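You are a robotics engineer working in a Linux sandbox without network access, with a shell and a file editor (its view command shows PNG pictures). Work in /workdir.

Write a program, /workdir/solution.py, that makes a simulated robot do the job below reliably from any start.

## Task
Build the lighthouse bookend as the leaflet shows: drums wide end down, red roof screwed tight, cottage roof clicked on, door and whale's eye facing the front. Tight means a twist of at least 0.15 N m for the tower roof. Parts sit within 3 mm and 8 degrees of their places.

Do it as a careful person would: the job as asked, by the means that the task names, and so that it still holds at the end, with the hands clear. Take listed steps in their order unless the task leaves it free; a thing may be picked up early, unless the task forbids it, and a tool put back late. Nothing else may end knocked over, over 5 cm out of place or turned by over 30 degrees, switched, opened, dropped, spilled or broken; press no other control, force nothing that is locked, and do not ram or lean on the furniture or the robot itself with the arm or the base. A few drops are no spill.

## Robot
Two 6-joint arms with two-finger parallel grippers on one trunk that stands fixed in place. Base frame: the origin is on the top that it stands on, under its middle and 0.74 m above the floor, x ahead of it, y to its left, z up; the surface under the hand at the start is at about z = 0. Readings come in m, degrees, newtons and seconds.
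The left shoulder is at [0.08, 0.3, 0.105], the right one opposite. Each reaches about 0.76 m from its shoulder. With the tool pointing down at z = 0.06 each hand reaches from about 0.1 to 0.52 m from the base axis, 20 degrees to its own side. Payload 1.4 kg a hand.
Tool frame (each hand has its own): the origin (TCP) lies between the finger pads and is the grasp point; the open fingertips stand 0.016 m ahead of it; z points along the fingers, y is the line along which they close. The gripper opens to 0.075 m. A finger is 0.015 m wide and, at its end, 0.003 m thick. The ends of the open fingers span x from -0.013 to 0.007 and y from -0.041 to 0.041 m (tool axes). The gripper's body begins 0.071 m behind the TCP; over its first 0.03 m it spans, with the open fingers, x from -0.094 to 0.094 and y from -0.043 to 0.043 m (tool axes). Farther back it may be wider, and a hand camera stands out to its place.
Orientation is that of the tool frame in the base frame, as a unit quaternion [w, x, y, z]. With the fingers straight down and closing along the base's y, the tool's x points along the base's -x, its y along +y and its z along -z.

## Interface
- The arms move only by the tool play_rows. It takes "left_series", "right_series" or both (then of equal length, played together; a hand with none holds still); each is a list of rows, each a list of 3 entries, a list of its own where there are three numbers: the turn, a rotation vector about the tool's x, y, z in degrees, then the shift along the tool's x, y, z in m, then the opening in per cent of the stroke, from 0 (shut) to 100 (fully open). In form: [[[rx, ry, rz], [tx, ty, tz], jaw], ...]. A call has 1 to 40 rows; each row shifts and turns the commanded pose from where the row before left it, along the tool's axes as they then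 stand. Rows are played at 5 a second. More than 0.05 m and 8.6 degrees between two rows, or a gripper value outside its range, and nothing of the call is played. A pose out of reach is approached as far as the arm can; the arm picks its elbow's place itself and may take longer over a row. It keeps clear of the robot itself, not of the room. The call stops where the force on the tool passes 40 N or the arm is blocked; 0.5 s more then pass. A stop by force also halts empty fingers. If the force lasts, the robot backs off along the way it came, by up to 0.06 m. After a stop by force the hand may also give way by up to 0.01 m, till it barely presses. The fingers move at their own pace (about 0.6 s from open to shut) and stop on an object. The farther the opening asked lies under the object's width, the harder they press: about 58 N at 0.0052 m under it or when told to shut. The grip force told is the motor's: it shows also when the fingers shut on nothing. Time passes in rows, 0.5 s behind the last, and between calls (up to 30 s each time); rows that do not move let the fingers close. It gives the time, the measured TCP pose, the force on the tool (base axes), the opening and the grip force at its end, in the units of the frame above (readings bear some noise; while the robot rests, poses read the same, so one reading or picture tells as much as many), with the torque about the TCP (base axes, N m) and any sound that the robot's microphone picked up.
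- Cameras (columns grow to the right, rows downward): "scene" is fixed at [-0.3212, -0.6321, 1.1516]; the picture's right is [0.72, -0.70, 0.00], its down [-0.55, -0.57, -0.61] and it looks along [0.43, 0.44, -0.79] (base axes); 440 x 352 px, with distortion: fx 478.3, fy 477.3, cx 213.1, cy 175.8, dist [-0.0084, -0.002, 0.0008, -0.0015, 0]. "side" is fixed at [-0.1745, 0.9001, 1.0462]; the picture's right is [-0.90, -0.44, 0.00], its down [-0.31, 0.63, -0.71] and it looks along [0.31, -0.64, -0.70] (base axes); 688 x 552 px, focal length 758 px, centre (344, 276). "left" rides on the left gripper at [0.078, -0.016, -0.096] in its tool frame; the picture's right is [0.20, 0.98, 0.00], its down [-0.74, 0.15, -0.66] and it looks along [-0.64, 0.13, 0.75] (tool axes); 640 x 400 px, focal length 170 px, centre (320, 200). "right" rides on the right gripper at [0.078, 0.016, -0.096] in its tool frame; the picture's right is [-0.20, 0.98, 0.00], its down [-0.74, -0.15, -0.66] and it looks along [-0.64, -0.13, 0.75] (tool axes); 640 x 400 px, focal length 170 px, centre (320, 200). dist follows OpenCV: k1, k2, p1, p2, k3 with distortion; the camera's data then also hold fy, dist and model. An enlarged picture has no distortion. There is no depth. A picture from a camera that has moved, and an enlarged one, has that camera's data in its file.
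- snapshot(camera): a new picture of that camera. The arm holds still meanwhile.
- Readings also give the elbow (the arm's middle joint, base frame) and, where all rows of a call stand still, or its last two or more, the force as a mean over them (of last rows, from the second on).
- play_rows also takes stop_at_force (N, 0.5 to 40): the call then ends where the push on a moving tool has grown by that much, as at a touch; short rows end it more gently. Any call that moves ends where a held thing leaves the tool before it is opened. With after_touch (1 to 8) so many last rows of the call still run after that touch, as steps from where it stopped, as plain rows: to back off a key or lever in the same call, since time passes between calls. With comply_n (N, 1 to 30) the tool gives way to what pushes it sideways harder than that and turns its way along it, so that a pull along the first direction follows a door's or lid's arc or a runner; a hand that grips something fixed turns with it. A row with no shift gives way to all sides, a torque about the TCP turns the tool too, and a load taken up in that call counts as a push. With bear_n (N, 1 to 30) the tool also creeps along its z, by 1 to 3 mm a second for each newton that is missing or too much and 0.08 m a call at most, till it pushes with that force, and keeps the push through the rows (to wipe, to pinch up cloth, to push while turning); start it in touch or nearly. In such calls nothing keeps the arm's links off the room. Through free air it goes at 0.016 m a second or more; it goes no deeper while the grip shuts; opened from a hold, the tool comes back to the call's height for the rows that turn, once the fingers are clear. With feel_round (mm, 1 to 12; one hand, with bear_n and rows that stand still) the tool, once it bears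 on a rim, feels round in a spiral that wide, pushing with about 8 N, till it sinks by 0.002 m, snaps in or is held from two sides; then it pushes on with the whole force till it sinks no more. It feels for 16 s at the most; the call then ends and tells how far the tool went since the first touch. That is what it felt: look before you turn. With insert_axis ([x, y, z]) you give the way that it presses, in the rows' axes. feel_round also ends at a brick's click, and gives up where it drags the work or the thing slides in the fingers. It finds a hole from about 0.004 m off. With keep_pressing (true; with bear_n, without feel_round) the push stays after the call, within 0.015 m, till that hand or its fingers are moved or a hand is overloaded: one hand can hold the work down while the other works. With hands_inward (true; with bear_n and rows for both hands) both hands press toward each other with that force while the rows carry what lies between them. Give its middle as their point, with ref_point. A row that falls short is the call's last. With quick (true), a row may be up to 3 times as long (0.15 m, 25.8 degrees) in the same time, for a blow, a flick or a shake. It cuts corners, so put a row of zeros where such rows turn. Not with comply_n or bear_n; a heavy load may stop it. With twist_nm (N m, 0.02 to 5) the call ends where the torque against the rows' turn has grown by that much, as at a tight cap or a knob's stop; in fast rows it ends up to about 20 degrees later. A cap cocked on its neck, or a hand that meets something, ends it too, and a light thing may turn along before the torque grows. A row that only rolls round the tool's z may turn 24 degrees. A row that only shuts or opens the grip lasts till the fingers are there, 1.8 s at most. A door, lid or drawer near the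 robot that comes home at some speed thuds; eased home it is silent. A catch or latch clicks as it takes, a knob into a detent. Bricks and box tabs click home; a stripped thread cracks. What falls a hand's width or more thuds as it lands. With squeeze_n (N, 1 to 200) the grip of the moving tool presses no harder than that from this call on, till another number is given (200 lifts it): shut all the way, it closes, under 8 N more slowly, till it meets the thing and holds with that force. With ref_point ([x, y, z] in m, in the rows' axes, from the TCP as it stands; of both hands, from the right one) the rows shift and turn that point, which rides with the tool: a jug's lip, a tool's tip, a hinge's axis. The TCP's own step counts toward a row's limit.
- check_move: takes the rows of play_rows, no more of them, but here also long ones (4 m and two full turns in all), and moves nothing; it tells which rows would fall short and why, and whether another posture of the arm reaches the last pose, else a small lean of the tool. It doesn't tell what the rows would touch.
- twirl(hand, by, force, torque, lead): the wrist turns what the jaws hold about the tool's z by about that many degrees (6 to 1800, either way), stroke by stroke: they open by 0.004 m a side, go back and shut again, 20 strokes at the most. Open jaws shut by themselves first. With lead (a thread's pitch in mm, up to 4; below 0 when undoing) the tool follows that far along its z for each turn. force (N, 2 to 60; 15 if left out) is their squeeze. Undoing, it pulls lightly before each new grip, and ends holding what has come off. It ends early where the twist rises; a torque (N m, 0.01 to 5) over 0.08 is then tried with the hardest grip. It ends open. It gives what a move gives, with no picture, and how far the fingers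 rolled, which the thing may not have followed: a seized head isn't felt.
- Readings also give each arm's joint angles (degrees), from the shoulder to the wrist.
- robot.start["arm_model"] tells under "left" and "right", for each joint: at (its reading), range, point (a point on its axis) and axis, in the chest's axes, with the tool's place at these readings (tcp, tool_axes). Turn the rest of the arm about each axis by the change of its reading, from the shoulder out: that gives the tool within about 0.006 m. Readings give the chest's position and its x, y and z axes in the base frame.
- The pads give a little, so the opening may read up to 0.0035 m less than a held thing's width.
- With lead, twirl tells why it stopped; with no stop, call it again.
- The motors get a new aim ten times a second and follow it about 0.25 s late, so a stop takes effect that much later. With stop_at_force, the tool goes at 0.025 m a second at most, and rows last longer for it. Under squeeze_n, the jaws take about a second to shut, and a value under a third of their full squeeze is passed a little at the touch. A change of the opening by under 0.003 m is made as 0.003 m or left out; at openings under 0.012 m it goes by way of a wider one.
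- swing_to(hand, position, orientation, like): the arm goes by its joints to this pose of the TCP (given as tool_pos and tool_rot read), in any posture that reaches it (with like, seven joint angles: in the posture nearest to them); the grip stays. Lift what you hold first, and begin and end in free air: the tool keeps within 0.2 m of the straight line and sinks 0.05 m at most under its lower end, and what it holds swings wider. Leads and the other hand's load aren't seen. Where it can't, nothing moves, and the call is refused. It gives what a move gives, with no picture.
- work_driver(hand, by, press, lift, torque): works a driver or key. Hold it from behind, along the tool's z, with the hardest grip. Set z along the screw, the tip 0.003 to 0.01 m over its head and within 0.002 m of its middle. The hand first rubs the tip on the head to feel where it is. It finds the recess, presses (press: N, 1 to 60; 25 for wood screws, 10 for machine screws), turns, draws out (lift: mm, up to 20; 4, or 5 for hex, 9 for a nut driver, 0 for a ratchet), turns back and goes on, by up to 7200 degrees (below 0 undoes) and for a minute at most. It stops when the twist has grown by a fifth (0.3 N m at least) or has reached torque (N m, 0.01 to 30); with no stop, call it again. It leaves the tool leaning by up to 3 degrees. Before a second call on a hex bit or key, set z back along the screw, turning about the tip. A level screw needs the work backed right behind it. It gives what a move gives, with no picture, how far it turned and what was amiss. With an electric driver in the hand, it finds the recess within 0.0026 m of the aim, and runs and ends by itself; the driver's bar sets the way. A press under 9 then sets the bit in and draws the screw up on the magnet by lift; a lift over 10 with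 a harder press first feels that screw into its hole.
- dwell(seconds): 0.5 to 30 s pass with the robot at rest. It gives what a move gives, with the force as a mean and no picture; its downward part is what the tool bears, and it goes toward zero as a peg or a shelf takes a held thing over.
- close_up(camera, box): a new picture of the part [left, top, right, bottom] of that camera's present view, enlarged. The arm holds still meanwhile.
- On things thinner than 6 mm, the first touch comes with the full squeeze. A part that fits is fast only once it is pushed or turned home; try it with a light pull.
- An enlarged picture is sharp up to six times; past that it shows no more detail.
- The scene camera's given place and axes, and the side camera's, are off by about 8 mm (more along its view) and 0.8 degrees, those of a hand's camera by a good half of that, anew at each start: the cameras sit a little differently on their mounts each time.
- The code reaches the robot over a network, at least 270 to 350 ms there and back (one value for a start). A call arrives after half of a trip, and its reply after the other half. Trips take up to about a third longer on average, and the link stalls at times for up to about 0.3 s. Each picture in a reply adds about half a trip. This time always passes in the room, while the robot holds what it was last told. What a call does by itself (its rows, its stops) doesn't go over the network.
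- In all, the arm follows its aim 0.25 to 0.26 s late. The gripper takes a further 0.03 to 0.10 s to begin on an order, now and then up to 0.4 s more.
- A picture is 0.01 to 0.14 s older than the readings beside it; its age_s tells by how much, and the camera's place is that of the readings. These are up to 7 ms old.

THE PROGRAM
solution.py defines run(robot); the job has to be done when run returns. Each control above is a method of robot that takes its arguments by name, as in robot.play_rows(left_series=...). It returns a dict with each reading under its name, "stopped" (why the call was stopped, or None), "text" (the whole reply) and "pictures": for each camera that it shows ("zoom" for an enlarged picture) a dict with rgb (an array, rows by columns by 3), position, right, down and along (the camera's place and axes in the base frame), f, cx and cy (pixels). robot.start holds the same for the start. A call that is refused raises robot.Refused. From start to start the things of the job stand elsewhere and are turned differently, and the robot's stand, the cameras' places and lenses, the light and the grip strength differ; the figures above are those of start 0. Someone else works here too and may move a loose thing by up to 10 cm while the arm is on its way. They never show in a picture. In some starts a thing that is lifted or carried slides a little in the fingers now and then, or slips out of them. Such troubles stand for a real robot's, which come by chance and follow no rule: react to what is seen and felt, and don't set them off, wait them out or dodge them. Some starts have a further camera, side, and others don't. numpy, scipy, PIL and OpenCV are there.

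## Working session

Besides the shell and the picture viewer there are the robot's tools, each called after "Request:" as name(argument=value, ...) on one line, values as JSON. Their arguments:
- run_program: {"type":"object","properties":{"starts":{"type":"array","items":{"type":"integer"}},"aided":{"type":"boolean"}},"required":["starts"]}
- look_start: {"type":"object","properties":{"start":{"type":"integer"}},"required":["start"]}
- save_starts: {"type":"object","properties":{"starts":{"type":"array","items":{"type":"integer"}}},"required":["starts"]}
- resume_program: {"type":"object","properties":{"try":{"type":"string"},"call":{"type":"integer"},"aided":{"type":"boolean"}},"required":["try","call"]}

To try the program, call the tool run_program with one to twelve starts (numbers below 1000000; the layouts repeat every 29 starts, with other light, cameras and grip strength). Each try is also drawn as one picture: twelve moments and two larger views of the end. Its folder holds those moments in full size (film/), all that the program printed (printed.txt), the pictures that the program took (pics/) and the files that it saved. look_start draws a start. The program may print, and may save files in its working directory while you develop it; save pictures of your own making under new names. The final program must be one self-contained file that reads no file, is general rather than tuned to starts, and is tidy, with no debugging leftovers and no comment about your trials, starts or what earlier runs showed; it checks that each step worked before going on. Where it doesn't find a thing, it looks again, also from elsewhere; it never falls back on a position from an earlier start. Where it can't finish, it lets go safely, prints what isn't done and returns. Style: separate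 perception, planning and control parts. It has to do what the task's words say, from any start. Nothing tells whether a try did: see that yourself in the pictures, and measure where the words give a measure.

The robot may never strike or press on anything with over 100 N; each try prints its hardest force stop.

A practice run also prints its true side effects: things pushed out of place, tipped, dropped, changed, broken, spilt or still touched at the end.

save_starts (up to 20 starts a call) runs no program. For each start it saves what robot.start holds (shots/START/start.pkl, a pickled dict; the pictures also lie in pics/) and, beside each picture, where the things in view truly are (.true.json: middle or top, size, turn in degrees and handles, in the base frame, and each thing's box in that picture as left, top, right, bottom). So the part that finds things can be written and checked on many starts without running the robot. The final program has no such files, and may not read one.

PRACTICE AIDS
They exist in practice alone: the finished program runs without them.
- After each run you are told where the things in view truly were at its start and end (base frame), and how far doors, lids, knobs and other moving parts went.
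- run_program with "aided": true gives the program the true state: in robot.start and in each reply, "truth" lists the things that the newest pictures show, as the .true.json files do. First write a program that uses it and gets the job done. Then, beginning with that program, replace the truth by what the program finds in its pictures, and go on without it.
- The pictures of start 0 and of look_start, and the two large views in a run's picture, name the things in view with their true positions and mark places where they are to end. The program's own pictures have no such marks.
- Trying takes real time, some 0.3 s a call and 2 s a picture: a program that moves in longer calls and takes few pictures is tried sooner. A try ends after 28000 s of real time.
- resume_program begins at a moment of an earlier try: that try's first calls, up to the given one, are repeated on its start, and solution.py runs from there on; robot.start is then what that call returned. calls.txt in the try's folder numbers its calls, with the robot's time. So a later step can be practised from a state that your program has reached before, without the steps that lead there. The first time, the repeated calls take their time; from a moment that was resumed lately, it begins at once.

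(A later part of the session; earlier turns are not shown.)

```bash
cd /workdir && sed -n 290,540p src/job.py; cat src/arm.py
```

```text
            if self.approach(arm, raised(self.attempt[1], entry + HOVER)):
                self.hold_on(arm, part)
                turn = yaw_of(inv(seat) @ goal)
                aim, _ = self.measure(arm, part, turn)
                if pose_gap(before, scene.poses[BASE]) < 0.02 and pose_gap(aim, self.attempt[1]) < 0.03:
                    return turn, aim
        raise Setback('the base does not stay in its place')

    def steer(self, arm, goal):
        """Where to aim so that the held part makes up for most of its way to where the tool's pose `goal` would have it."""
        grasp = self.scene.held[arm.hand][1]
        now, told, wanted = (T @ grasp for T in (arm.tool, arm.aim, goal))
        return pose(wanted[:3, :3], told[:3, 3] + (wanted - now)[:3, 3] * [0.75, 0.75, 1.0]) @ inv(grasp)

    def line_up(self, arm, part, turn, aim):
        """Brings the held part down to just above what it goes on or in, and mends the aim step by step."""
        entry = threading_height(part)
        for height in (0.010, 0.005, 0.002, 0.002, 0.002):
            arm.swirl(self.steer(arm, raised(aim, entry + height)), (0.003, 0.002), 11)
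            self.hold_on(arm, part)
            aim, miss = self.measure(arm, part, turn)
            if height < 0.003 and np.linalg.norm(miss[:2, 3]) < 0.0012:
                break
        return aim

    def insert(self, arm, part, turn, aim):
        """Lowers the held part onto its seat, rubbing it in; where it bears on a rim, lifts it and tries in wider circles."""
        entry, arm.clicks = threading_height(part), 0
        for width in (1.0, 1.25, 1.5):
            aim = self.line_up(arm, part, turn, aim)
            goal = self.steer(arm, raised(aim, entry - 0.006))
            for _ in range(2):
                arm.swirl(goal, width * np.array([0.0015, 0.0022, 0.0028, 0.003, 0.002]), 30)
                self.hold_on(arm, part)
                aim, miss = self.measure(arm, part, turn)
                if not -0.0035 < miss[2, 3] - entry < 0.004:
                    break
                goal = self.steer(arm, raised(aim, miss[2, 3]))
            if (self.push_home if part.turns else self.slide_down)(arm, part, turn, aim, miss):
                return
            arm.line(raised(arm.aim, aim[2, 3] + entry + 0.014 - arm.aim[2, 3]), 0.006)
            if miss[2, 3] > entry + 0.004:
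                break
        raise Setback(f'the {part.name} does not go onto its seat')

    def push_home(self, arm, part, turn, aim, miss):
        """Presses the whale, the cottage or its roof home, harder each time. Tells whether it went."""
        arm.grip(0, squeeze_n=FULL_SQUEEZE)
        for force in (6, 22, 28, 30) if part is COTTAGE_ROOF else (8, 16, 24):
            entered = miss[2, 3] < threading_height(part) - 0.002
            if not entered and (force > 10 or np.linalg.norm(miss[:2, 3]) > 0.0012):
                break
            if force > 10 or miss[2, 3] > 0.002:
                arm.press(force)
                aim, miss = self.measure(arm, part, turn)
            if miss[2, 3] < 0.0012 + 0.001 * bool(arm.clicks) and (arm.clicks or part is not COTTAGE_ROOF):
                return True
        return False

    def slide_down(self, arm, part, turn, aim, miss):
        """Takes a part of the tower down the rod as far as the hand can follow. Tells whether it is on the rod."""
        sunk = threading_height(part) - miss[2, 3]
        if part is TOWER_ROOF:
            return sunk > 0.003 and np.linalg.norm(miss[:2, 3]) < 0.002
        if sunk < 0.0035:
            return False
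        start = arm.tool[2, 3]
        arm.line(raised(aim, release_height(part, aim)), 0.005, rest=1)
        return start - arm.tool[2, 3] > min(0.008, start - arm.aim[2, 3] - 0.004)

    def sits(self, part, view):
        """Tells whether this view shows the part on its seat, the right way round."""
        off = self.scene.off_seat(part, view)
        if off is None:
            return False
        slack = 0.006 if part is TOWER_ROOF and not self.tight else 0.0022
        turned = part.turns and abs(yaw_of(off)) > 0.12
        return bool(np.linalg.norm(off[:2, 3]) < 0.0027 and -0.0025 < off[2, 3] < slack and off[2, 2] > 0.99 and not turned)

    def confirm(self, arm, part):
        """Checks, from several sides if need be, that a part that was let go sits on its seat."""
        sits = self.sits(part, arm.view())
        if part in RINGS:
            arm.rise(ROD_TOP + 0.025 - arm.aim[2, 3])
        place = self.planner.seat(part)[:3, 3]
        if not (sits or any(self.sits(part, other.view()) for other in self.tour(self.planner.vantages(place)[:4]))):
            self.scene.lose(part, place)
            raise Setback(f'the {part.name} is not on its seat')
        self.scene.set_seated(part)

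    def build_in(self, part):
        """One go at getting a part onto its seat, or onto a spot from which that can be done."""
        scene = self.scene
        if not scene.held:
            leg, self.goes_in_hand = self.come_over(part), 0
            if leg is None:
                return
            self.take(scene.form(part), leg.grasp)
            if leg.goal is not None and np.linalg.norm(leg.goal[:3, 3] - self.planner.seat(part)[:3, 3]) > 0.03:
                return self.set_down(self.arms[leg.grasp.hand], part, leg.goal)
        (hand, (form, _)), = scene.held.items()
        arm = self.arms[hand]
        self.goes_in_hand += 1
        if form is not part and self.goes_in_hand <= 2:
            return self.hand_over(arm)
        plan = self.come_to_seat(arm, part) if self.goes_in_hand <= 2 and part not in scene.unsure else None
        if plan is None:
            return self.put_by(arm)
        self.insert(arm, part, *plan)
        self.let_go(arm, 0.03)
        self.confirm(arm, part)

    def put_by(self, arm):
        """Sets down what the hand holds on a free spot."""
        part, _ = self.scene.held[arm.hand]
        goal = self.planner.resting_place(arm.hand, arm.gap + 0.011)
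        if goal is None:
            raise Setback(f'there is no place to set the {part.name} down')
        self.set_down(arm, part, goal)

    def tighten(self):
        """Screws the roof down stroke by stroke, till it sits on the lantern and takes the twist twice running."""
        scene, part = self.scene, TOWER_ROOF
        cost, grasp, sweep = self.planner.stroke(self.planner.seat(part))
        log('SCREW', cost, grasp, np.degrees(sweep))  # DEV
        if cost == np.inf:
            raise Setback('no hand can turn the tower roof')
        arm, grip, before = self.arms[grasp.hand], grip_pose(part, *grasp[1:]), scene.poses[BASE]
        self.attempt = (arm.hand, self.planner.seat(part) @ grip)
        arm.jaw = 100 * opening(part, 0) / OPEN
        self.go(arm, ik(arm.hand, raised(self.attempt[1], HOVER + 0.01)))
        stops = 0
        for stroke in range(int(5 * 2 * np.pi / sweep) + 4):
            view = arm.view()
            off = scene.off_seat(part, view)
            if off is None or pose_gap(before, scene.poses[BASE]) > 0.02:
                self.base_missed = view.base is None
                raise Setback('the tower roof is not where it was')
            if stops >= 2:
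                break
            axis = (view.camera @ view.base @ part.seat @ off)[:3, 3]
            goal = upright(*axis, yaw_of(self.planner.seat(part))) @ grip
            if stroke == 0:
                arm.line(raised(goal, 0.03))
            arm.settle(goal, 0.0012)
            arm.grip(0, squeeze_n=FULL_SQUEEZE)
            if abs(arm.gap + 0.001 - part.width(0)) > 0.004:
                raise Setback('the fingers did not close on the tower roof as they should')
            start = arm.aim
            arm.line(raised(start, -0.002))
            free = arm.swivel(axis, -sweep, 0.09, twist_nm=TWIST)
            stops = stops + 1 if not free and 'torque' in str(scene.reply['stopped']) else 0
            turned = (yaw_of(start @ inv(arm.aim)) + 1) % (2 * np.pi) - 1
            log('  stroke', free, np.degrees(turned), np.array(arm.read('torque')), extra(scene.reply))  # DEV
            arm.grip(0.046)
            arm.swivel(axis, turned, 0.13)
        arm.rise(0.04)
        self.tight = stops >= 2 and off[2, 3] < 0.001
        if not self.tight:
            raise Setback('the tower roof is not tight')

    def review(self):
        """Looks over the island once more; a part that is no longer on its seat has to be put on again."""
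        doubtful = [WHALE, COTTAGE_ROOF]
        for arm in self.tour(self.planner.vantages(self.planner.seat(COTTAGE_ROOF)[:3, 3])[:6]):
            view = arm.view()
            doubtful = [part for part in doubtful if not self.sits(part, view)]
            if not doubtful:
                return
        for part in doubtful:
            self.scene.seated.remove(part)
            self.scene.lose(part, self.planner.seat(part)[:3, 3])
        raise Setback(f'the {doubtful[0].name} is no longer on its seat')

    # Setbacks and the whole

    def withdraw(self):
        """Takes the hands out of the work, and finds out what they still hold."""
        scene = self.scene
        if self.attempt:
            self.planner.failed.append(self.attempt)
        self.attempt = None
        for arm in self.arms.values():
            part, _ = scene.held.get(arm.hand, (None, None))
            if part is None and arm.jaw == 0:
                arm.grip(arm.gap + 0.011)
            by_rod = np.linalg.norm(arm.tool[:2, 3] - self.planner.seat(TOWER_ROOF)[:2, 3]) < 0.05
            arm.rise((ROD_TOP + 0.035 if by_rod else 0.1) - arm.tool[2, 3])
            if part and arm.gap < 0.004:
                log('LOST', part.name, arm.gap, tru(part.name))  # DEV
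                scene.lose(part, at_height(arm.tool[:2, 3], 0.0))
                del scene.held[arm.hand]
                arm.grip(OPEN)

    def recover(self):
        """After a setback: withdraws, and looks for the base if it was missed."""
        self.withdraw()
        if self.base_missed:
            self.hunt(BASE)
        self.base_missed = False

    def remaining(self):
        return [part for part in PARTS if part not in self.scene.seated]

    def work(self):
        """Does the next open step again and again, till all is done or one step has taken too many goes."""
        goes, set_back = Counter(), False
        while True:
            step = (self.remaining() + ['tighten'] * (not self.tight) + ['review'])[0]
            goes[step] += 1
            if goes[step] > MOST_GOES:
                raise Setback('a step has failed too often')
            try:
                if set_back:
                    self.recover()
                set_back = False
                if step == 'review':
                    return self.review()
                self.tighten() if step == 'tighten' else self.build_in(step)
            except (Setback, self.robot.Refused) as why:
                log('SETBACK', why)  # DEV
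                print('Setback:', why)
                set_back = True

    def finish(self):
        """Sets down what is still held and takes the hands clear."""
        for arm in self.arms.values():
            for _ in range(3 * (BASE in self.scene.poses)):
                try:
                    if self.attempt:
                        self.withdraw()
                    if arm.hand in self.scene.held:
                        self.put_by(arm)
                    self.park(arm)
                    break
                except (Setback, self.robot.Refused) as why:
                    print('Setback:', why)


def run(robot):
    robot = Spy(robot)  # DEV
    job = Job(robot)
    try:
        job.survey()
        job.work()
        job.attempt = None
    except (Setback, robot.Refused) as why:
        print('Stopped:', why)
    job.finish()
    undone = [f'the {part.name} is not in place' for part in job.remaining()] + ['the tower roof is not tight'] * (not job.tight)
    print('Not done: ' + '; '.join(undone) if undone else 'The bookend is built.')
from plan import *
from log import *  # DEV


def between(A, B, share):
    return pose(A[:3, :3] @ rot(share * rotvec(A[:3, :3].T @ B[:3, :3])), A[:3, 3] + share * (B[:3, 3] - A[:3, 3]))


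class Setback(Exception):
    """A step did not work out and has to be planned anew."""


class Arm:
    """One arm. Its methods take true poses and joint angles; the calibration turns them into the robot's readings."""

    def __init__(self, robot, hand, scene):
        self.robot, self.hand, self.scene = robot, hand, scene
        self.command = self.reading
        self.trust = 8
        self.jaw = 100.0
        self.clicks = 0

    def read(self, name):
        return self.scene.reply[f'{self.hand}_{name}']

    @property
    def reading(self):
        return reading_of(self.scene.reply, self.hand)

    @property
    def gap(self):
        return self.read('gripper_width')

    def joints_at(self, reading):
        return self.scene.calibration.posture(self.hand, reading)

    @property
    def joints(self):
        return self.joints_at(self.reading)

    @property
    def tool(self):
        return fk(self.hand, self.joints)

    @property
    def aim(self):
        """The true pose that the arm is told to hold."""
        return fk(self.hand, self.joints_at(self.command))

    @property
    def points(self):
        """Points all over the hand and what it holds."""
        part, grasp = self.scene.held.get(self.hand, (None, None))
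        return apply(self.tool, np.vstack([hand_skin(self.hand, round(self.gap / MM)), *([apply(grasp, skin(part))] if part else [])]))

    def view(self):
        view = View(self.robot, self.hand, self.gap, self.scene)
        check_mount(view, self)  # DEV
        return view

    def rows(self, path):
        poses = [self.command] + self.scene.calibration.readings(self.hand, path)
        steps = [twist(inv(A) @ B) for A, B in zip(poses, poses[1:])]
        return [[np.degrees(step[:3]).tolist(), step[3:].tolist(), self.jaw] for step in steps], poses[-1]

    def send(self, rows, **options):
        self.scene.reply = self.robot.play_rows(**{f'{self.hand}_series': rows}, **options)
        self.clicks += any(sound in str(self.scene.reply.get('heard')) for sound in ('snap', 'click'))

    def play(self, path, **options):
        """Plays one row for each posture of the path. Tells whether all were played."""
        for first in range(0, len(path), 40):
            rows, self.command = self.rows(path[first:first + 40])
            self.send(rows, **options)
            cut = self.scene.reply['stopped'] or any('out of reach' in key for key in self.scene.reply)
            if cut and 'stop_at_force' not in options: log('   stop', self.scene.reply['stopped'], [(k, self.scene.reply[k]) for k in self.scene.reply if 'out of reach' in k])  # DEV
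            if cut or 'bear_n' in options:
                self.command, self.trust = self.reading, 0
            if cut:
                return False
        return True

    def recall(self):
        """The robot's own aim is lost after a stop; in free air the readings tell where it lies."""
        self.trust = min(self.trust + 1, 8)
        self.command = between(self.command, self.reading, 1 / self.trust)

    def paced(self, route):
        """One posture for each row on the way through these postures, starting and ending gently."""
        route = np.array([self.joints_at(self.command), *route])
        fine = np.vstack([np.linspace(a, b, 30, endpoint=False) for a, b in zip(route, route[1:])] + [route[-1]])
        poses = [fk(self.hand, q) for q in fine]
        steps = np.array([twist(inv(A) @ B) for A, B in zip(poses, poses[1:])]).reshape(-1, 2, 3)
        run = np.append(0, np.cumsum((np.linalg.norm(steps, axis=2) / [0.13, 0.04]).max(1) + 1e-9))
        pace = np.concatenate([[0.3, 0.65], np.ones(int(max(run[-1] - 1.2, 0))), [0.65, 0.35, 0.15, 0.05]])
        at = np.cumsum(pace) / pace.sum() * run[-1]
        return list(np.array([np.interp(at, run, joint) for joint in fine.T]).T)

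    def can_travel(self, route):
        """Asks the robot whether it would go through these postures."""
        path = self.paced(route)
        rows, _ = self.rows(path[::-(len(path) // 40 + 1)][::-1])
        try:
            text = self.robot.check_move(**{f'{self.hand}_series': rows})['text']
        except self.robot.Refused:
            return False
        if 'fall short' in text: log('   check', text[:150])  # DEV
        return 'fall short' not in text

    def travel(self, route):
        if not self.play(self.paced(route)):
            raise Setback('the arm did not get through')
        self.recall()

    def trace(self, poses, **options):
        path = [ik(self.hand, T) for T in poses]
        if any(margin(q) < -0.1 for q in path):
            raise Setback('a pose is out of reach')
        return self.play(path, **options)

    def line(self, goal, step=0.012, rest=0, **options):
        """Goes straight to a pose, by `step` metres a row, and stands still for `rest` rows."""
        start = self.aim
        change = twist(inv(start) @ goal)
        count = int(max(np.linalg.norm(change[:3]) / min(0.12, 8 * step), np.linalg.norm(change[3:]) / step)) + 1
        return self.trace([between(start, goal, k / count) for k in range(1, count + 1)] + [goal] * rest, **options)

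    def settle(self, goal, tolerance):
        """Goes to a pose nearby, and makes up for what the soft joints leave short. Gives what is still missing."""
        self.line(goal, 0.006, rest=1)
        for _ in range(3):
            short = goal[:3, 3] - self.tool[:3, 3]
            if not tolerance < np.linalg.norm(short) < 0.008:
                break
            self.line(pose(self.aim[:3, :3], self.aim[:3, 3] + 0.6 * short), rest=1)
        return float(np.linalg.norm(goal[:3, 3] - self.tool[:3, 3]))

    def swirl(self, goal, radii, rows):
        """Sinks to a pose close by in small circles of these radii, which keep the joints from sticking."""
        if pose_gap(self.aim, goal) > 0.015:
            self.line(raised(goal, 0.008), 0.005)
        start, counts = moved(self.aim, at_height((goal - self.aim)[:2, 3], 0.0)), np.arange(rows + 1)
        sizes = np.interp(counts, np.linspace(0, rows, len(radii) + 1), [*radii, 0.0])
        self.trace([moved(between(start, goal, min(1.0, (k + 1) / (0.55 * rows))), size * rot_z(0.4 * np.pi * k)[:, 0])
                    for k, size in zip(counts, sizes)])

    def touch_down(self, depth):
        """Goes down in short steps till the hand no longer follows, and takes the push off. Tells whether it met something."""
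        for _ in range(round(depth / 0.0035)):
            before = self.tool[2, 3]
            self.line(raised(self.aim, -0.0035), 0.002)
            if before - self.tool[2, 3] < 0.001:
                self.line(raised(self.aim, 0.004))
                return True
        return False

    def swivel(self, axis, angle, step, **options):
        """Turns the hand about the upright line through a point, by `step` radians a row."""
        start, count = self.aim, int(abs(angle) / step) + 1
        turns = [pose(None, axis) @ pose(rot_z(angle * k / count)) @ pose(None, -axis) for k in range(1, count + 1)]
        return self.trace([turn @ start for turn in turns], **options)

    def rise(self, height):
        """Goes straight up by this much, or as far as the arm reaches."""
        while height > 0.005 and margin(ik(self.hand, raised(self.aim, height))) < 0.03:
            height -= 0.005
        if height > 0.005:
            self.line(raised(self.aim, height), 0.008)
            self.recall()

    def grip(self, gap, **options):
        self.jaw = float(np.clip(100 * gap / OPEN, 0, 100))
        self.send([[[0, 0, 0], [0, 0, 0], self.jaw]], **options)

    def press(self, force):
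        """Bears straight down with this force, and then takes the push off."""
        down = (-self.tool[2, :3]).tolist()
        self.play([self.joints_at(self.command)] * int(4 + force / 3), bear_n=force, insert_axis=down)
        log('   pressed', force, np.array(self.read('ft_force')))  # DEV
        self.relax()

    def relax(self):
        """Takes the push off a hand that bears on something: a stop by force draws the arm's aim back to the hand."""
        for _ in range(3):
            if not self.line(raised(self.aim, -0.006), 0.001, stop_at_force=0.5):
                break
        self.command, self.trust = self.reading, 0
        for _ in range(12):
            if self.read('ft_force')[2] < 8 or self.reading[2, 3] > self.command[2, 3] + 0.002:
                break
            held_at = self.command
            log('   still pushing', np.array(self.read('ft_force')))  # DEV
            self.line(raised(self.aim, 0.005), 0.003)
            self.command = held_at
        self.command = self.reading
```

```bash
cd /workdir && cat src/vis.py; cat h_slip.py; cat h_drop.py
```

```text
from shapes import *
from scipy.ndimage import gaussian_filter1d

# Each material's shade in light and in one or two kinds of shadow, and last its spread: log red/green and log blue/green
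# against the table's, and log brightness.
SHADES = {
    'table': [(0.0, 0.0, 5.35), (0.03, -0.10, 4.3), (0.03, 0.045, 0.25)],
    'tray': [(-0.2, 0.105, 5.25), (-0.19, 0.06, 4.2), (0.035, 0.04, 0.25)],
    'wood': [(0.115, -0.03, 5.35), (0.2, -0.38, 4.15), (0.05, -0.05, 4.3), (0.035, 0.08, 0.25)],
    'sea': [(-0.42, 0.45, 5.15), (-0.5, 0.38, 4.1), (0.09, 0.055, 0.3)],
    'red': [(0.7, 0.12, 4.8), (1.1, -0.2, 3.9), (0.22, 0.22, 0.4)],
    'white': [(-0.05, 0.24, 5.6), (-0.03, 0.15, 4.75), (-0.06, 0.26, 4.8), (0.03, 0.045, 0.18)],
    'grey': [(-0.09, 0.31, 5.0), (-0.05, 0.17, 4.05), (-0.12, 0.35, 4.0), (0.035, 0.045, 0.2)],
    'black': [(-0.05, 0.33, 3.9), (0.03, -0.3, 3.4), (-0.05, 0.3, 3.4), (0.08, 0.11, 0.32)],
    'yellow': [(0.14, -0.7, 4.9), (0.17, -1.7, 4.2), (0.07, 0.2, 0.35)],
    'teal': [(-0.55, 0.27, 5.1), (-1.6, 0.26, 4.2), (0.15, 0.055, 0.45)],
    'navy': [(-0.4, 0.62, 4.3), (-1.2, 0.88, 4.2), (0.15, 0.11, 0.4)],
    'green': [(-0.7, -0.3, 4.4), (-1.2, -0.65, 4.1), (0.25, 0.2, 0.4)]}
SHADE_LOW, SHADE_STEP, SHADE_BINS = np.array([-1.8, -1.9, 3.0]), np.array([0.02, 0.02, 0.1]), np.array([165, 150, 28])


def shade(rgb):
    x = np.log(rgb + 15)
    return np.stack([x[..., 0] - x[..., 1], x[..., 2] - x[..., 1], x.mean(-1)], -1)


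@lru_cache(maxsize=None)
def likeness_table():
    """How like each material each shade is, from 0 to 255."""
    grid = (np.indices(SHADE_BINS).reshape(3, -1).T * SHADE_STEP + SHADE_LOW).astype(np.float32)
    distance = np.zeros((len(MATERIALS), len(grid)), np.float32)
    for name, (light, *shadows, sigma) in SHADES.items():
        offset = (grid - light) / sigma
        distance[MAT[name]] = np.min([np.square(offset - np.clip(offset @ run / (run @ run), 0, 1)[:, None] * run).sum(1)
                                      for run in np.subtract(shadows, light) / sigma], 0)
    nearest = np.minimum(distance[1:-1].min(0), 5)
    return (255 * np.exp(-np.maximum(distance - nearest, 0) / 6)).astype(np.uint8)


def table_tint(rgb):
    """The table's hue in this camera: the one that, with a tray's beside it, covers most of the picture."""
    hue = shade(cv2.blur(rgb, (3, 3)))[::2, ::2, :2].reshape(-1, 2)
    counts = np.histogram2d(*hue.T, bins=100, range=[(-0.505, 0.495), (-0.805, 0.195)])[0]
    counts = np.sqrt(cv2.GaussianBlur(counts, (0, 0), 1.2))
    score = (counts * (0.2 * counts.max() + np.roll(counts, (20, -10), (0, 1))))[42:73, 32:72]
    i, j = np.unravel_index(score.argmax(), score.shape)
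    return np.array([-0.08 + 0.01 * i, -0.48 + 0.01 * j, 0.0])


class Picture:
    def __init__(self, rgb, f, centre, tint):
        self.rgb, self.f, self.c, self.tint = np.ascontiguousarray(rgb, np.float32), f, np.asarray(centre, float), tint
        self.size = np.array(rgb.shape[1::-1])

    def project(self, X):
        return X[..., :2] / np.maximum(X[..., 2:], 1e-4) * self.f + self.c

    def rays(self, uv):
        return unit(np.concatenate([(uv - self.c) / self.f, np.ones(uv.shape[:-1] + (1,))], -1))

    def inside(self, uv, border=0):
        return ((uv >= border) & (uv <= self.size - 1 - border)).all(-1)

    def sample(self, uv):
        flat = np.clip(uv, -1e4, 1e4).astype(np.float32).reshape(-1, 1, 2)
        out = [cv2.remap(self.rgb, part[..., 0], part[..., 1], cv2.INTER_LINEAR, borderMode=cv2.BORDER_REPLICATE)
               for part in np.split(flat, np.arange(30000, len(flat), 30000)) if len(part)]
        return (np.concatenate(out) if out else np.zeros(0)).reshape(uv.shape[:-1] + (3,))

    def shades(self, rgb):
        bins = np.clip(np.rint((shade(rgb) - self.tint - SHADE_LOW) / SHADE_STEP), 0, SHADE_BINS - 1).astype(int)
        return np.ravel_multi_index(np.moveaxis(bins, -1, 0), SHADE_BINS)

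    def likeness(self, uv, *materials):
        """How like any one of the materials the picture is at these places, from 0 to 1."""
        shades = self.shades((self.sample(uv - 0.5) + self.sample(uv + 0.5)) / 2)
        return np.max([likeness_table()[MAT[name], shades] for name in materials], 0) / 255

    def piece(self, corner, size, scale):
        """A part of the picture at a smaller scale."""
        smooth = cv2.GaussianBlur(self.rgb, (0, 0), 0.45 / scale)
        warp = np.array([[scale, 0, -corner[0] * scale], [0, scale, -corner[1] * scale]])
        rgb = cv2.warpAffine(smooth, warp, tuple(np.ceil(size * scale).astype(int).tolist()), borderMode=cv2.BORDER_REPLICATE)
        return Picture(rgb, self.f * scale, (self.c - corner) * scale, self.tint)

    def cover(self, things, grow=1):
        """Where these shapes, posed in the camera, lie in the picture."""
        mask = np.zeros(self.rgb.shape[:2], np.uint8)
        for shape, T in things:
            for solid in shape.solids:
                seen = apply(T, solid.points)
                if seen[:, 2].max() > 0.01:
                    seen[:, 2] = np.maximum(seen[:, 2], 0.01)
                    cv2.fillConvexPoly(mask, cv2.convexHull(np.rint(self.project(seen)).astype(np.int32)), 1)
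        return cv2.dilate(mask, np.ones((2 * grow + 1, 2 * grow + 1))) > 0

    def open_at(self, uv, cover):
        at = np.clip(np.rint(uv), 0, self.size - 1).astype(int)
        return self.inside(uv) & ~cover[at[..., 1], at[..., 0]]


def across(normal):
    return normal @ np.array([[0.0, 1], [-1, 0]])


def outline(shape, T, picture, others=(), count=400, spacing=3.0):
    """Points on the shape's visible edges: place, pixel, normal in the picture and the materials on both sides."""
    E, eye = shape.edges, inv(T)[:3, 3]
    view = unit(eye - E[:, :3])
    first, second = (view * E[:, 6:9]).sum(1), (view * E[:, 9:12]).sum(1)
    shown = np.where(E[:, 12] > 0, np.maximum(first, second) > 0.02, (first > 0) != (second > 0))
    E, owner = E[shown], shape.owner[shown]
    cuts = np.ceil(np.linalg.norm(E[:, 3:6] - E[:, :3], axis=1) / 0.004).astype(int)
    edge = np.repeat(np.arange(len(E)), cuts)
    step = (E[edge, 3:6] - E[edge, :3]) / cuts[edge, None]
    start = E[edge, :3] + step * (np.arange(len(edge)) - np.repeat(np.cumsum(cuts) - cuts, cuts))[:, None]
    a, b = apply(T, start), apply(T, start + step)
    ua, ub = picture.project(a), picture.project(b)
    length = np.linalg.norm(ub - ua, axis=1) * (a[:, 2] > 0.01) * (b[:, 2] > 0.01) * picture.inside((ua + ub) / 2, 3)
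    run = np.cumsum(length)
    total = run[-1] if len(run) else 0.0
    at = np.arange(0.5, total, max(spacing, total / count))
    k = np.searchsorted(run, at)
    X = start[k] + step[k] * (1 - (run[k] - at) / length[k])[:, None]
    seen = apply(T, X)
    uv, far = picture.project(seen), np.linalg.norm(seen, axis=1)
    normal = across(unit(ub[k] - ua[k]))
    keep = picture.inside(uv, 3) & (shape.cast(T, unit(seen), owner[edge[k]])[0] > far - 0.0004)
    sides, faces, depths = [], [], []
    for sign in (-1, 1):
        rays = picture.rays(uv + sign * 2.0 * normal)
        depth, material, face = shape.cast(T, rays)
        if others:
            behind, stuff = cast_all(others, rays)
            material = np.where(behind < depth, stuff, material)
            keep &= cast_all(others, picture.rays(uv + sign * 4.0 * normal))[0] > far - 0.002
        sides.append(material)
        faces.append(face)
        depths.append(np.minimum(depth, 9.0))
    same = (sides[0] == sides[1]) & ((faces[0] * faces[1]).sum(1) > 0.9) & (np.abs(depths[0] - depths[1]) < 0.004)
    keep &= ~same & (np.minimum(*depths) < 9.0)
    return X[keep], uv[keep], normal[keep], np.stack(sides, 1)[keep]


def interior(shape, T, picture, others=(), count=18):
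    """A grid of pixels on the shape's visible, painted faces, and the material at each."""
    corners = np.clip(picture.project(apply(T, shape.points)), 0, picture.size - 1)
    uv = np.stack(np.meshgrid(*np.linspace(corners.min(0), corners.max(0), count).T), -1).reshape(-1, 2)
    depth, material, _ = shape.cast(T, picture.rays(uv))
    keep = (depth < cast_all(others, picture.rays(uv))[0]) & (material != MAT['plain'])
    return uv[keep], material[keep]


def colour_agreement(shape, T, picture, others=()):
    uv, material = interior(shape, T, picture, others)
    return float(np.mean(likeness_table()[material, picture.shades(picture.sample(uv))]) / 255) if len(uv) else 0.0


def edge_mark(slope, brightness):
    contrast = slope / (brightness + 25)
    return contrast ** 2 / (contrast ** 2 + 0.03 ** 2)


def edge_maps(picture):
    """How well an edge is marked at each pixel, for eight bearings of its normal."""
    gx, gy = (cv2.Sobel(picture.rgb, cv2.CV_32F, *d) / 16 for d in ((1, 0), (0, 1)))
    return np.array([edge_mark(np.linalg.norm(gx * np.cos(a) + gy * np.sin(a), axis=2), picture.rgb.max(2))
                     for a in np.arange(8) * np.pi / 8])


def bearing(normal):
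    return np.rint(np.arctan2(normal[:, 1], normal[:, 0]) / np.pi * 8).astype(int) % 8


def find_edges(picture, uv, normal, sides, reach):
    """Offset of the likeliest edge along each normal, how well it is marked, and that with its colours weighed in."""
    step, reach = max(0.5, np.median(reach) / 24), reach[:, None]
    n = int(np.ceil(reach.max() / step)) + int(np.ceil(3.0 / step)) + 2
    t = np.arange(-n, n + 1) * step
    line = uv[:, None] + t[None, :, None] * normal[:, None]
    colour = sum(picture.sample(line + k * across(normal)[:, None]) for k in (-1.2, 0, 1.2)) / 3
    slope = np.linalg.norm(gaussian_filter1d(colour, max(0.9 / step, 0.8), axis=1, order=1), axis=2) / step
    smooth = gaussian_filter1d(colour, 1.0 / step, axis=1)
    peak = (slope >= np.roll(slope, 1, 1)) & (slope > np.roll(slope, -1, 1)) & (np.abs(t) <= reach) & picture.inside(line, 1)
    mark = edge_mark(slope, smooth.max(2)) * peak
    weight, shades, gap = mark.copy(), picture.shades(smooth), max(1, int(round(2.5 / step)))
    for own, other, shift in ((sides[:, :1], sides[:, 1:], gap), (sides[:, 1:], sides[:, :1], -gap)):
        beside = np.roll(shades, shift, 1)
        weight *= np.where(own == MAT['any'], 1 - 0.6 / 255 * likeness_table()[other, beside] * (other != MAT['plain']),
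                           0.15 + 0.85 / 255 * likeness_table()[own, beside])
    best = (weight * np.exp(-(t / reach) ** 2)).argmax(1).clip(1, 2 * n - 1)
    row = np.arange(len(uv))
    before, here, after = (slope[row, best + k] for k in (-1, 0, 1))
    shift = 0.5 * (before - after) / np.minimum(before - 2 * here + after, -1e-6)
    return t[best] + shift.clip(-0.5, 0.5) * step, mark[row, best], weight[row, best]


def spread(*sigmas):
    return np.diag(np.square(sigmas))


class Fit:
    """A shape's pose in the camera, what the edges tell of it, and how well edges and colours agree (0 to 1)."""

    def __init__(self, T, information=np.zeros((6, 6)), found=0.0, colour=0.0, count=0):
        self.T, self.information, self.found, self.colour, self.count = T, information, found, colour, count
        self.sure, self.part = True, None
        self.quality = found * min(1.0, colour / 0.7) * min(1.0, count / 40)
        self.match = found * min(1.0, colour / 0.35) * min(1.0, count / 40)


def fit_shape(shape, T0, covariance, pictures, reach, others=(), start=None, finish=0.0):
    """Moves the shape from T0 (known with this covariance) onto the edges within `reach` metres of it."""
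    prior, T, fine = np.linalg.inv(covariance), T0 if start is None else start, 0
    while fine < 2 and reach >= finish:
        marks = []
        for picture in pictures:
            X, uv, normal, sides = outline(shape, T, picture, others, count=300)
            if len(X) > 5:
                depth = apply(T, X)[:, 2]
                pixels = np.clip(reach * picture.f / np.maximum(depth, 0.4 * np.median(depth)), 2.5, 70)
                offset, mark, weight = find_edges(picture, uv, normal, sides, pixels)
                marks.append((picture, X, normal, uv + offset[:, None] * normal, mark, weight, pixels))
        if not marks:
            return Fit(T)
        for shrink in (1.0, 0.6, 0.4, 0.25, 0.2, 0.2):
            information, pull, hits = np.zeros((6, 6)), np.zeros(6), []
            for picture, X, normal, goal, mark, weight, pixels in marks:
                seen = apply(T, X)
                miss = ((goal - picture.project(seen)) * normal).sum(1)
                gain = normal * picture.f / seen[:, 2:]
                gain = np.column_stack([gain, -(gain * seen[:, :2]).sum(1) / seen[:, 2]]) @ T[:3, :3]
                J = np.hstack([np.cross(X, gain), gain])
                grain = np.maximum(1.0, 0.0002 * picture.f / seen[:, 2])
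                scale = np.maximum(0.6 * grain, pixels * shrink * 0.5)
                w = weight / (1 + (miss / scale) ** 2) ** 2 / (np.maximum(grain, scale) ** 2 * max(1.0, len(X) / 100))
                information += J.T @ (J * w[:, None])
                pull += J.T @ (w * miss)
                hits.append((np.abs(miss) < 1.2 * grain) & (mark > 0.25))
            T = nudge(T, np.linalg.solve(information + prior, pull - prior @ twist(inv(T0) @ T)))
        fine += max(np.median(m[-1]) for m in marks) <= 2.5
        reach *= 0.5
    hits = np.concatenate(hits)
    return Fit(T, information, float(hits.mean()), colour_agreement(shape, T, marks[0][0], others), len(hits))


def slide(T, point, picture, shift, normal):
    """The pose moved square to `normal` so that its `point` shifts by so many pixels."""
    seen = apply(T, point)
    ray = picture.rays(picture.project(seen) + shift)
    return pose(T[:3, :3], T[:3, 3] + ray * np.clip((seen @ normal) / (ray @ normal), 0.02, 1.5) - seen)


def search(shape, poses, picture, reach, normal, others=()):
    """Slides each pose by up to `reach` metres to where edges and colours match best. Gives them best first."""
    middle = (shape.points.min(0) + shape.points.max(0)) / 2
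    seen = np.vstack([apply(T, shape.points) for T in poses])
    corners = np.clip(picture.project(seen), -0.3 * picture.size, 1.3 * picture.size)
    pixels = reach * picture.f / max(np.median(seen[:, 2]), 0.05)
    scale = min(1.0, 70 / max(np.ptp(corners, axis=0).max(), pixels, 1.0))
    n = int(np.ceil(pixels * scale))
    corner = corners.min(0) - (n + 6) / scale
    small = picture.piece(corner, np.ptp(corners, axis=0) + 2 * (n + 6) / scale, scale)
    grid = np.stack(np.meshgrid(*map(np.arange, small.size)), -1)
    hidden = small.cover(others) | ~picture.inside(grid / scale + corner)
    shades = small.shades(small.rgb)
    paints = sorted({solid.material for solid in shape.solids} - {MAT['plain']})
    colours = {m: np.where(hidden, 0.4, likeness_table()[m, shades] / 255) for m in paints}
    own = np.max(list(colours.values()), 0)
    edges = np.where(hidden, 0.3, edge_maps(small))

    def mean(maps, uv):
        at = np.clip(np.rint(uv), n, small.size - n - 1).astype(int)
        return sum(m[v - n:v + n + 1, u - n:u + n + 1] for m, (u, v) in zip(maps, at)) / max(len(at), 1)

    results, offsets = [], np.arange(-n, n + 1)
    for T in poses:
        _, uv, facing, sides = outline(shape, T, small, count=90, spacing=1.5)
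        inner, material = interior(shape, T, small, count=12)
        if len(uv) < 8 or len(inner) < 4:
            continue
        outer = np.vstack([(uv + sign * 3 * facing)[sides[:, k] == MAT['any']] for k, sign in enumerate((-1, 1))])
        score = (mean([colours[m] for m in material], inner) + mean([edges[b] for b in bearing(facing)], uv)
                 - 0.4 * mean([own] * len(outer), outer) - 0.03 * (offsets[:, None] ** 2 + offsets ** 2) / n ** 2)
        v, u = np.unravel_index(score.argmax(), score.shape)
        results.append((score[v, u], slide(T, middle, small, np.array([u - n, v - n]), normal)))
    return [T for _, T in sorted(results, key=lambda result: -result[0])]


def comb(shape, poses, shifts, picture, others=()):
    """Shifts each pose by that one of `shifts` (in the camera) which puts most of its outline on edges. Best first."""
    small = picture.piece(np.zeros(2), picture.size, 0.6)
    edges, results = edge_maps(small), []
    for T in poses:
        X, _, facing, _ = outline(shape, T, small, others, count=160, spacing=1.5)
        if len(X) > 8:
            at = np.clip(np.rint(small.project(apply(T, X) + shifts[:, None])), 0, small.size - 1).astype(int)
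            score = edges[bearing(facing), at[..., 1], at[..., 0]].mean(1)
            results.append((score.max(), pose(None, shifts[score.argmax()]) @ T))
    return [T for _, T in sorted(results, key=lambda result: -result[0])]
# practice harness: the whole job, with the fingers opened at random in carries
import sys; sys.path.insert(0,'/workdir/src')
import job as J, numpy as np, log as LG
class Slippy:
    def __init__(s,r): s.r=r; s.start=r.start; s.Refused=r.Refused; s.rng=np.random.default_rng(int(r.start['pictures']['left']['rgb'].sum())+SEED); s.last=r.start; s.n=0; s.cool=0
    def __getattr__(s,n): return getattr(s.r,n)
    def play_rows(s,**k):
        key=[x for x in k if x.endswith('series')][0]; rows=k[key]; hand=key.split('_')[0]
        far=sum(np.linalg.norm(r[1]) for r in rows)
        if rows[0][2]==0 and len(k)==1 and far>0.16 and max(np.linalg.norm(r[1]) for r in rows)>0.015 and s.last[hand+'_gripper_width']>0.005:
            s.cool-=1
            if s.cool<0 and s.n<MOST and (s.rng.random()<P or (FIRST and s.n==0)):
                s.n+=1; s.cool=COOL; i=int(min(len(rows)-2,2+s.rng.exponential(4)))
                rows=rows[:i]+[[r[0],r[1],min(100.,s.last[hand+'_gripper_width']/0.00075+12)] for r in rows[i:i+3]]
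                s.r.play_rows(**{key:rows}); r=s.r.play_rows(**{key:[[[0,0,0],[0,0,0],0.]]}); r['stopped']='HARNESS SLIP'; s.last=r; return r
        s.last=s.r.play_rows(**k); return s.last
def run(robot): J.run(Slippy(robot))
# practice harness: tips parts over on purpose, then lets the job stand them up
import sys; sys.path.insert(0,'/workdir/src')
from job import *
import log as LG
def drop(job,part,tilt,height,side=0):
    sc=job.scene; leg=job.come_over(part); job.take(part,leg.grasp); arm=job.arms[leg.grasp.hand]
    goal=job.planner.resting_place(arm.hand,arm.gap+0.011); G=sc.held[arm.hand][1]; T=goal@inv(G)
    head=np.arctan2(*(T[:2,3]-ROOT[arm.hand][:2])[::-1])
    T=pose(tool_rot(head,leg.grasp.lean+np.radians(tilt))@rot_x(np.radians(side)),at_height(T[:2,3],height))
    job.go(arm,ik(arm.hand,T)); arm.grip(OPEN); del sc.held[arm.hand]; arm.line(arm.aim,rest=5); sc.lose(part,at_height(T[:2,3],0.0)); job.attempt=None
    log('DROPPED',part.name,tru(part.name))
def stand(job,part):
    sc=job.scene
    for go in range(6):
        try:
            if not sc.held:
                leg=job.come_over(part); job.goes_in_hand=0
                if sc.form(part) is part: log('STANDS',part.name,tru(part.name)); print(part.name,'stands',go); return
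                job.take(sc.form(part),leg.grasp)
            (h,(f,_)),=sc.held.items(); job.goes_in_hand+=1
            job.hand_over(job.arms[h]) if f is not part and job.goes_in_hand<=2 else job.put_by(job.arms[h])
        except (Setback,job.robot.Refused) as why:
            log('SETBACK',why); print(why); job.recover()
def run(robot):
    robot=Spy(robot); job=Job(robot); job.survey()
    y=job.scene.poses[BASE][1,3]
    for part,*how in CASES[int(y>0.1)]:
        try: drop(job,part,*how)
        except Setback as why: print('drop failed',why); log('SETBACK drop',why); job.recover()
        stand(job,part)
```

```bash
cd /workdir && cat src/dev.py src/log.py src/resume.py ed.py lg sm vw.py build.py; ls runs | tail -30
```

```text
from plan import *
import pickle,glob,json,time
np.set_printoptions(precision=2,suppress=True,linewidth=200)
DM=np.array([57.3,57.3,57.3,1e3,1e3,1e3])
def draw(pic,things,k=1,others=(),col=(255,0,255)):
    im=cv2.resize(pic.rgb.astype('u1'),None,fx=k,fy=k,interpolation=cv2.INTER_CUBIC)
    for sh,T in things:
        X,uv,n,s=outline(sh,T,pic,others,count=500,spacing=3)
        for u in (uv+0.5)*k-0.5: cv2.circle(im,(int(round(u[0]*8)),int(round(u[1]*8))),6,col,-1,cv2.LINE_AA,3)
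    return im
def sheet(ims,out,cols=3):
    h=max(i.shape[0] for i in ims); w=max(i.shape[1] for i in ims)
    W=np.zeros((h*((len(ims)+cols-1)//cols),w*cols,3),'u1')
    for i,im in enumerate(ims): W[i//cols*h:i//cols*h+im.shape[0],i%cols*w:i%cols*w+im.shape[1]]=im
    cv2.imwrite(out,W[...,::-1])
def unpack(p):
    p=dict(p); p['rgb']=cv2.imdecode(p['rgb'],1); return p
def truth_of(s):
    return {x['name']:x for x in json.load(open(glob.glob(f'/workdir/shots/{s%29}/pics/*scene.true.json')[0]))['things']}
SURVEYS=[29,32,34,37,40,44,47,48,50,52,56]
def survey(s):
    log=pickle.load(open(f'/workdir/runs/011_start{s}/survey.pkl','rb'))
    for L in log: L['wide']=unpack(L['wide']); L['tiles']=[unpack(t) for t in L['tiles']]
    return log
NAMES={'base':'bookend base','whale':'toy whale','cottage':'toy cottage'}
def true_pose(TR,part):
    t=TR[NAMES.get(part.name,part.name)]
    T=upright(*t['centre'][:2],t['foot_top_z'][0],np.radians(t['yaw']))
    return T@pose(None,[-.0024,0,0]) if part is WHALE else T
def camera_mount(hand):
    side = 1 if hand == 'left' else -1
    axes = [[0.2028 * side, -0.7385, -0.643], [0.9792, 0.153 * side, 0.1331 * side], [0, -0.6566, 0.7542]]
    return pose(Rotation.from_matrix(axes).as_matrix(), [0.078, -0.016 * side, -0.0957])
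MOUNTS={h:camera_mount(h) for h in HANDS}
def start_of(s): return pickle.load(open(f'/workdir/shots/{int(s)%29}/start.pkl','rb'))
START0=start_of(0)
class Replay:
    """offline stand-in for the robot's cameras"""
    n=0
    def __init__(s,L): s.L=L
    def snapshot(s,camera): return {'pictures':{camera:s.L['wide']}}
    def close_up(s,camera,box):
        Replay.n+=1; w=s.L['wide']; k=min(640/(box[2]-box[0]),max([3.0]+[t['f']/w['f'] for t in s.L['tiles']])); W,H=int((box[2]-box[0])*k),int((box[3]-box[1])*k); f=w['f']*k; cx=(w['cx']-box[0])*k; cy=(w['cy']-box[1])*k
        out=np.zeros((H,W,3),'u1')
        for t in [w]+s.L['tiles']:
            a=f/t['f']; M=np.array([[a,0,cx-.5-a*(t['cx']-.5)],[0,a,cy-.5-a*(t['cy']-.5)]])
            g=1 if t is w else np.mean(w['rgb'][max(0,int(w['cy']-t['cy']*w['f']/t['f'])):,max(0,int(w['cx']-t['cx']*w['f']/t['f'])):][:int(400*w['f']/t['f']),:int(640*w['f']/t['f'])])/t['rgb'].mean()
            cv2.warpAffine(np.clip(t['rgb']*g,0,255).astype('u1'),M,(W,H),out,cv2.INTER_LINEAR,cv2.BORDER_TRANSPARENT)
        return {'pictures':{'zoom':dict(rgb=out,f=f,cx=cx,cy=cy)}}

def true_scene(s):
    TR=truth_of(s); sc=Scene(START0); sc.poses={p:true_pose(TR,p) for p in [BASE]+PARTS}; sc.calibrated=set(HANDS)
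    v=sc.ground.votes; v[0]=1
    for n,t in TR.items():
        if 'tray' in n or 'leaflet' in n:
            T=upright(*t['centre'][:2],0,np.radians(t.get('yaw',0))); L=apply(inv(T),at_height(GROUND,0.0)); d=np.maximum(np.abs(L[...,0])-t['size'][0]/2,np.abs(L[...,1])-t['size'][1]/2)
            v[:,d<0]=np.array([0,0,1.])[:,None]
            if 'tray' in n: v[:,d<-.008]=np.array([0,1.,0])[:,None]
    return sc

import scene as _scene, log as _log, os
BY={p.name:p for p in [BASE]+PARTS}
def offline():
    _scene.record=lambda *a:None; _scene.log=lambda *a:None; _scene.keep=lambda *a:None; _scene.check_mount=lambda *a:None; _scene.sighting=lambda *a:None
def records(run):
    run=f'/workdir/runs/{run}'; out=[]
    files=[f for f in sorted(glob.glob(run+'/pics/*.png'),key=lambda f:int(os.path.basename(f).split('_')[0])) if not os.path.basename(f).startswith('000')]
    with open(run+'/views.pkl','rb') as f:
        while True:
            try: out.append(pickle.load(f))
            except EOFError: break
    for a,b in zip(out,out[1:]+[dict(pic=len(files))]): a['files']=files[a['pic']:b['pic']]
    return out
def load_pic(f):
    d=json.load(open(f[:-3]+'json')); d['rgb']=cv2.imread(f)[...,::-1]; return d
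def set_cal(sc,cal):
    st,C=cal; c=sc.calibration
    if len(st)==27:
        idx=np.r_[0:6,9:15,15:21,24:30,30:33]; c.state[idx]=st; c.covariance[:]=np.eye(33)*1e-8; c.covariance[np.ix_(idx,idx)]=C
        for h in HANDS: c.state[c.OWN[h]][6:9]-=c.errors(h)[1]
    else: c.state,c.covariance=st,C
def load_view(r):
    offline(); sc=Scene(START0); sc.calibration.mounts={**MOUNTS,**r.get('mounts',{})}; set_cal(sc,r['cal']); sc.tints=dict(r['tints']); sc.poses={BY[n]:T for n,T in r['poses'].items()}
    sc.held={h:(BY[n],T) for h,(n,T) in r['held'].items()}; sc.seated=[BY[n] for n in r['seated']]; sc.calibrated=set(r['calibrated'])
    P=[load_pic(f) for f in r['files']]
    return View(Replay(dict(reading=r.get('reading'),wide=P[0],tiles=sorted(P[1:],key=lambda p:p['f']))),r['hand'],r['gap'],sc),sc
def at_call(run,call):
    return load_view([r for r in records(run) if r['call']<=call][-1])
def scene_of(r,run):
    sc=Scene(start_of(run.split('start')[1])); sc.calibration.mounts.update(r.get('mounts',{})); set_cal(sc,r['cal']); sc.tints=dict(r['tints']); sc.poses={BY[n]:T for n,T in r['poses'].items()}
    sc.held={h:(BY[n],T) for h,(n,T) in r['held'].items()}; sc.seated=[BY[n] for n in r['seated']]; sc.calibrated=set(r['calibrated']); return sc
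def scene_at(run,call):
    R=records(run); sc=scene_of([r for r in R if r['call']>call][0],run)
    V=[x['votes'] for x in R if 'votes' in x and x['call']<=call+30]
    if V: sc.ground.votes=V[-1].astype(float)
    return sc
import numpy as np, cv2, time, pickle
from kin import inv
np.set_printoptions(precision=2,suppress=True,linewidth=220)
class L: last=0; robot=None; n=0; t=0.0; truth={}; calls=0; text=''; pics=0
def log(*a):
    with open('log.txt','a') as f: print('%4d %6.1f'%(L.calls,L.t),*[('%.2f'%x if isinstance(x,float) else x) for x in a],file=f)
def mm(T):
    from kin import twist
    d=twist(T); return '[%s deg | %s mm]'%(' '.join('%.1f'%v for v in np.degrees(d[:3])),' '.join('%.1f'%v for v in d[3:]*1e3))
def keep(name,pic,things,others=()):
    from dev import draw
    L.n+=1; cv2.imwrite('d%03d_%s.jpg'%(L.n,name.replace(' ','_')),draw(pic,things,1,others)[...,::-1],[1,88])
class Spy:
    def __init__(s,robot): s.r=robot; s.start=robot.start; s.Refused=robot.Refused; L.truth={x['name']:x for x in robot.start.get('truth',[])}
    def __getattr__(s,n):
        def f(**k):
            r=getattr(s.r,n)(**k); L.calls+=1; L.pics+=n in('snapshot','close_up'); L.t=r.get('t',L.t); L.text=r.get('text','')
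            for x in r.get('truth',[]) or []: L.truth[x['name']]=x
            if r.get('heard'): log('  HEARD',r['heard'])
            return r
        return f

def record(view,gap):
    sc=view.scene
    with open('views.pkl','ab') as f: pickle.dump(dict(pic=L.pics-1,call=L.calls,hand=view.hand,gap=gap,reading=view.reading,mounts=sc.calibration.mounts,cal=(sc.calibration.state,sc.calibration.covariance),tints=sc.tints,poses={p.name:T for p,T in sc.poses.items()},held={h:(p.name,T) for h,(p,T) in sc.held.items()},seated=[p.name for p in sc.seated],calibrated=sc.calibrated,truth=L.truth,**({'votes':sc.ground.votes.astype('f4')} if not sc.held and L.calls-L.last>25 and not setattr(L,'last',L.calls) else {})),f)
def tru(name):
    t=L.truth.get({'base':'bookend base','whale':'toy whale','cottage':'toy cottage'}.get(name,name))
    return '' if not t else 'true %s %s'%(t['centre'],t.get('yaw'))

def extra(r):
    return {k:v for k,v in r.items() if not k.startswith(('left_','right_','chest')) and k not in('t','text','pictures','truth') and v is not None and 'joints allow' not in k and 'stop' not in k}

def check_mount(view,arm):
    from kin import inv
    if getattr(L,'mounts',0): log('  mount',view.hand,mm(inv(arm.reading)@view.reading))

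def sighting(view,part,fit):
    t=L.truth.get({'base':'bookend base','whale':'toy whale','cottage':'toy cottage'}.get(part.name,part.name))
    with open('sight.pkl','ab') as f: pickle.dump(dict(call=L.calls,hand=view.hand,reading=view.reading,part=part.name,T=fit.T,info=fit.information,q=fit.quality,true=t,mount=inv(view.tool),held=view.hand in view.scene.held,cam=view.camera),f)
from job import *
import dev
def resume(robot,run,call):
    r=[r for r in dev.records(run) if r['call']>call][0]; robot.start={**robot.start,'pictures':dev.START0['pictures']}; job=Job(robot); sc=job.scene; BY=dev.BY
    sc.calibration.mounts=r.get('mounts') or Calibration(dev.start_of(run.split('start')[1])).mounts; dev.set_cal(sc,r['cal']); sc.tints=dict(r['tints']); sc.poses={BY[n]:T for n,T in r['poses'].items()}
    sc.held={h:(BY[n],T) for h,(n,T) in r['held'].items()}; sc.seated=[BY[n] for n in r['seated']]; sc.calibrated=set(r['calibrated']); sc.set_base(sc.poses[BASE])
    V=[x['votes'] for x in dev.records(run) if 'votes' in x and x['call']<=call+30]
    if V: sc.ground.votes=V[-1].astype(float)
    for h,a in job.arms.items():
        a.trust=0
        if h in sc.held: a.jaw=0.0
    return job
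def sub(f,a,b,n=1):
    f='/workdir/src/'+f if '/' not in f else f
    s=open(f).read(); assert a in s,(f,a[:60]); open(f,'w').write(s.replace(a,b) if n==0 else s.replace(a,b,n))
def cut(f,a,b,new=''):
    """replace from the start of a up to the start of b"""
    f='/workdir/src/'+f if '/' not in f else f
    s=open(f).read(); i=s.index(a); j=s.index(b,i+1) if b else len(s); open(f,'w').write(s[:i]+new+s[j:])
#!/bin/bash
# lg RUN [from to]
f=/workdir/runs/$1/log.txt
awk -v a=${2:-0} -v b=${3:-99999} '$1>=a && $1<=b' $f | sed -e 's/true [^t]*true/T/' -e 's/{"[a-z]* joints allow[^]]*]/{/' -e 's/  */ /g' | cut -c1-${W:-200}
#!/bin/bash
# sm RUN : short summary of every start of a run
for d in /workdir/runs/$1*; do f=$d/log.txt; echo "== $(basename $d) picks $(grep -c PICK $f) aims $(grep -c ' aim ' $f) strokes $(grep -c stroke $f) end $(tail -1 $f | cut -c1-11)"; grep -E "SETBACK|LOST|HUNT|base put anew \[|still pushing|   stop|HEARD [^s]" $f | grep -v "stop.*torque" | cut -c1-${W:-130} | head -${N:-8}; done
"""vw.py RUN:call .. -> /tmp/m.png wide views with the model drawn in"""
import sys; sys.path.insert(0,'src')
from dev import *
ims=[]
for a in sys.argv[1:]:
    run,c=a.split(':'); z=c.endswith('z'); r=[x for x in records(run) if x['call']<=int(c.rstrip('z'))][-1]; v,sc=load_view(r)
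    if z: ims.append(cv2.resize(load_pic(r['files'][-1])['rgb'],(640,400))); continue
    ims.append(draw(v.wide,[(p.shape,inv(v.camera)@T) for p,T in sc.poses.items()],1)); T=v.camera@v.tool
    print(a,r['call'],v.hand,'tool',T[:3,3].round(3),'q',np.degrees(ik(v.hand,T)).round(0))
sheet(ims,'/tmp/m.png',2)
"""python build.py  -> writes the self-contained solution.py (and a copy final.py)"""
import re,sys
HEAD='''"""Builds the lighthouse bookend with two arms and their hand cameras.

Perception fits edge models of the kit to the pictures and calibrates the arms on the base. Planning chooses grips,
resting places and routes. Control moves the arms and takes the leaflet's steps, checking each before the next.
"""
'''
SECTIONS=[('GEOMETRY: poses, the arms, and models of the kit',['kin','solid','shapes']),('PERCEPTION',['vis','calib','scene']),('PLANNING',['plan']),('CONTROL',['arm','job'])]
MODS={m for _,ms in SECTIONS for m in ms}|{'log'}
imports=set(); body=''
for title,mods in SECTIONS:
    body+='\n\n# '+'='*118+'\n# '+title+'\n# '+'='*118+'\n'
    for k,m in enumerate(mods):
        lines=[]
        for l in open(f'/workdir/src/{m}.py').read().split('\n'):
            if l.rstrip().endswith('# DEV'): continue
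            g=re.match(r'(from|import) (\S+)',l)
            if g:
                if g.group(2) not in MODS: imports.add(l)
                continue
            lines.append(l)
        t='\n'.join(lines).strip('\n')+'\n'
        body+=('\n\n' if k or t.startswith(('def','class')) else '\n')+t
froms={}; plain=[]
for l in imports:
    g=re.match(r'from (\S+) import (.*)',l)
    if g: froms.setdefault(g.group(1),set()).update(x.strip() for x in g.group(2).split(','))
    else: plain.append(l)
line=lambda m:f"from {m} import {', '.join(sorted(froms[m]))}"
std=[line(m) for m in sorted(froms) if not m.startswith('scipy')]; third=sorted(plain)+[line(m) for m in sorted(froms) if m.startswith('scipy')]
text=HEAD+'\n'.join(std)+'\n\n'+'\n'.join(third)+'\n'+body[1:]
open('/workdir/final.py','w').write(text)
if 'no' not in sys.argv: open('/workdir/solution.py','w').write(text)
compile(text,'s','exec'); print(len(text.split('\n')),'lines; longest',max(map(len,text.split('\n'))))
for w in ('log(','keep(','tru(','DEV','sighting(','mm('):
    for l in text.split('\n'):
        if re.search(r'(?<![\w.])'+re.escape(w),l): print('LEFT',l)
031_start3
031_start5
031_start7
032_start18
033_start18
034_start18
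035_start18
036_start18
037_start13
037_start15
037_start19
037_start27
037_start4
037_start8
038_start35
038_start38
039_start12
039_start16
039_start20
039_start21
039_start23
039_start24
040_start0
041_start0
042_start0
042_start16
043_start18
043_start25
043_start28
043_start5
```

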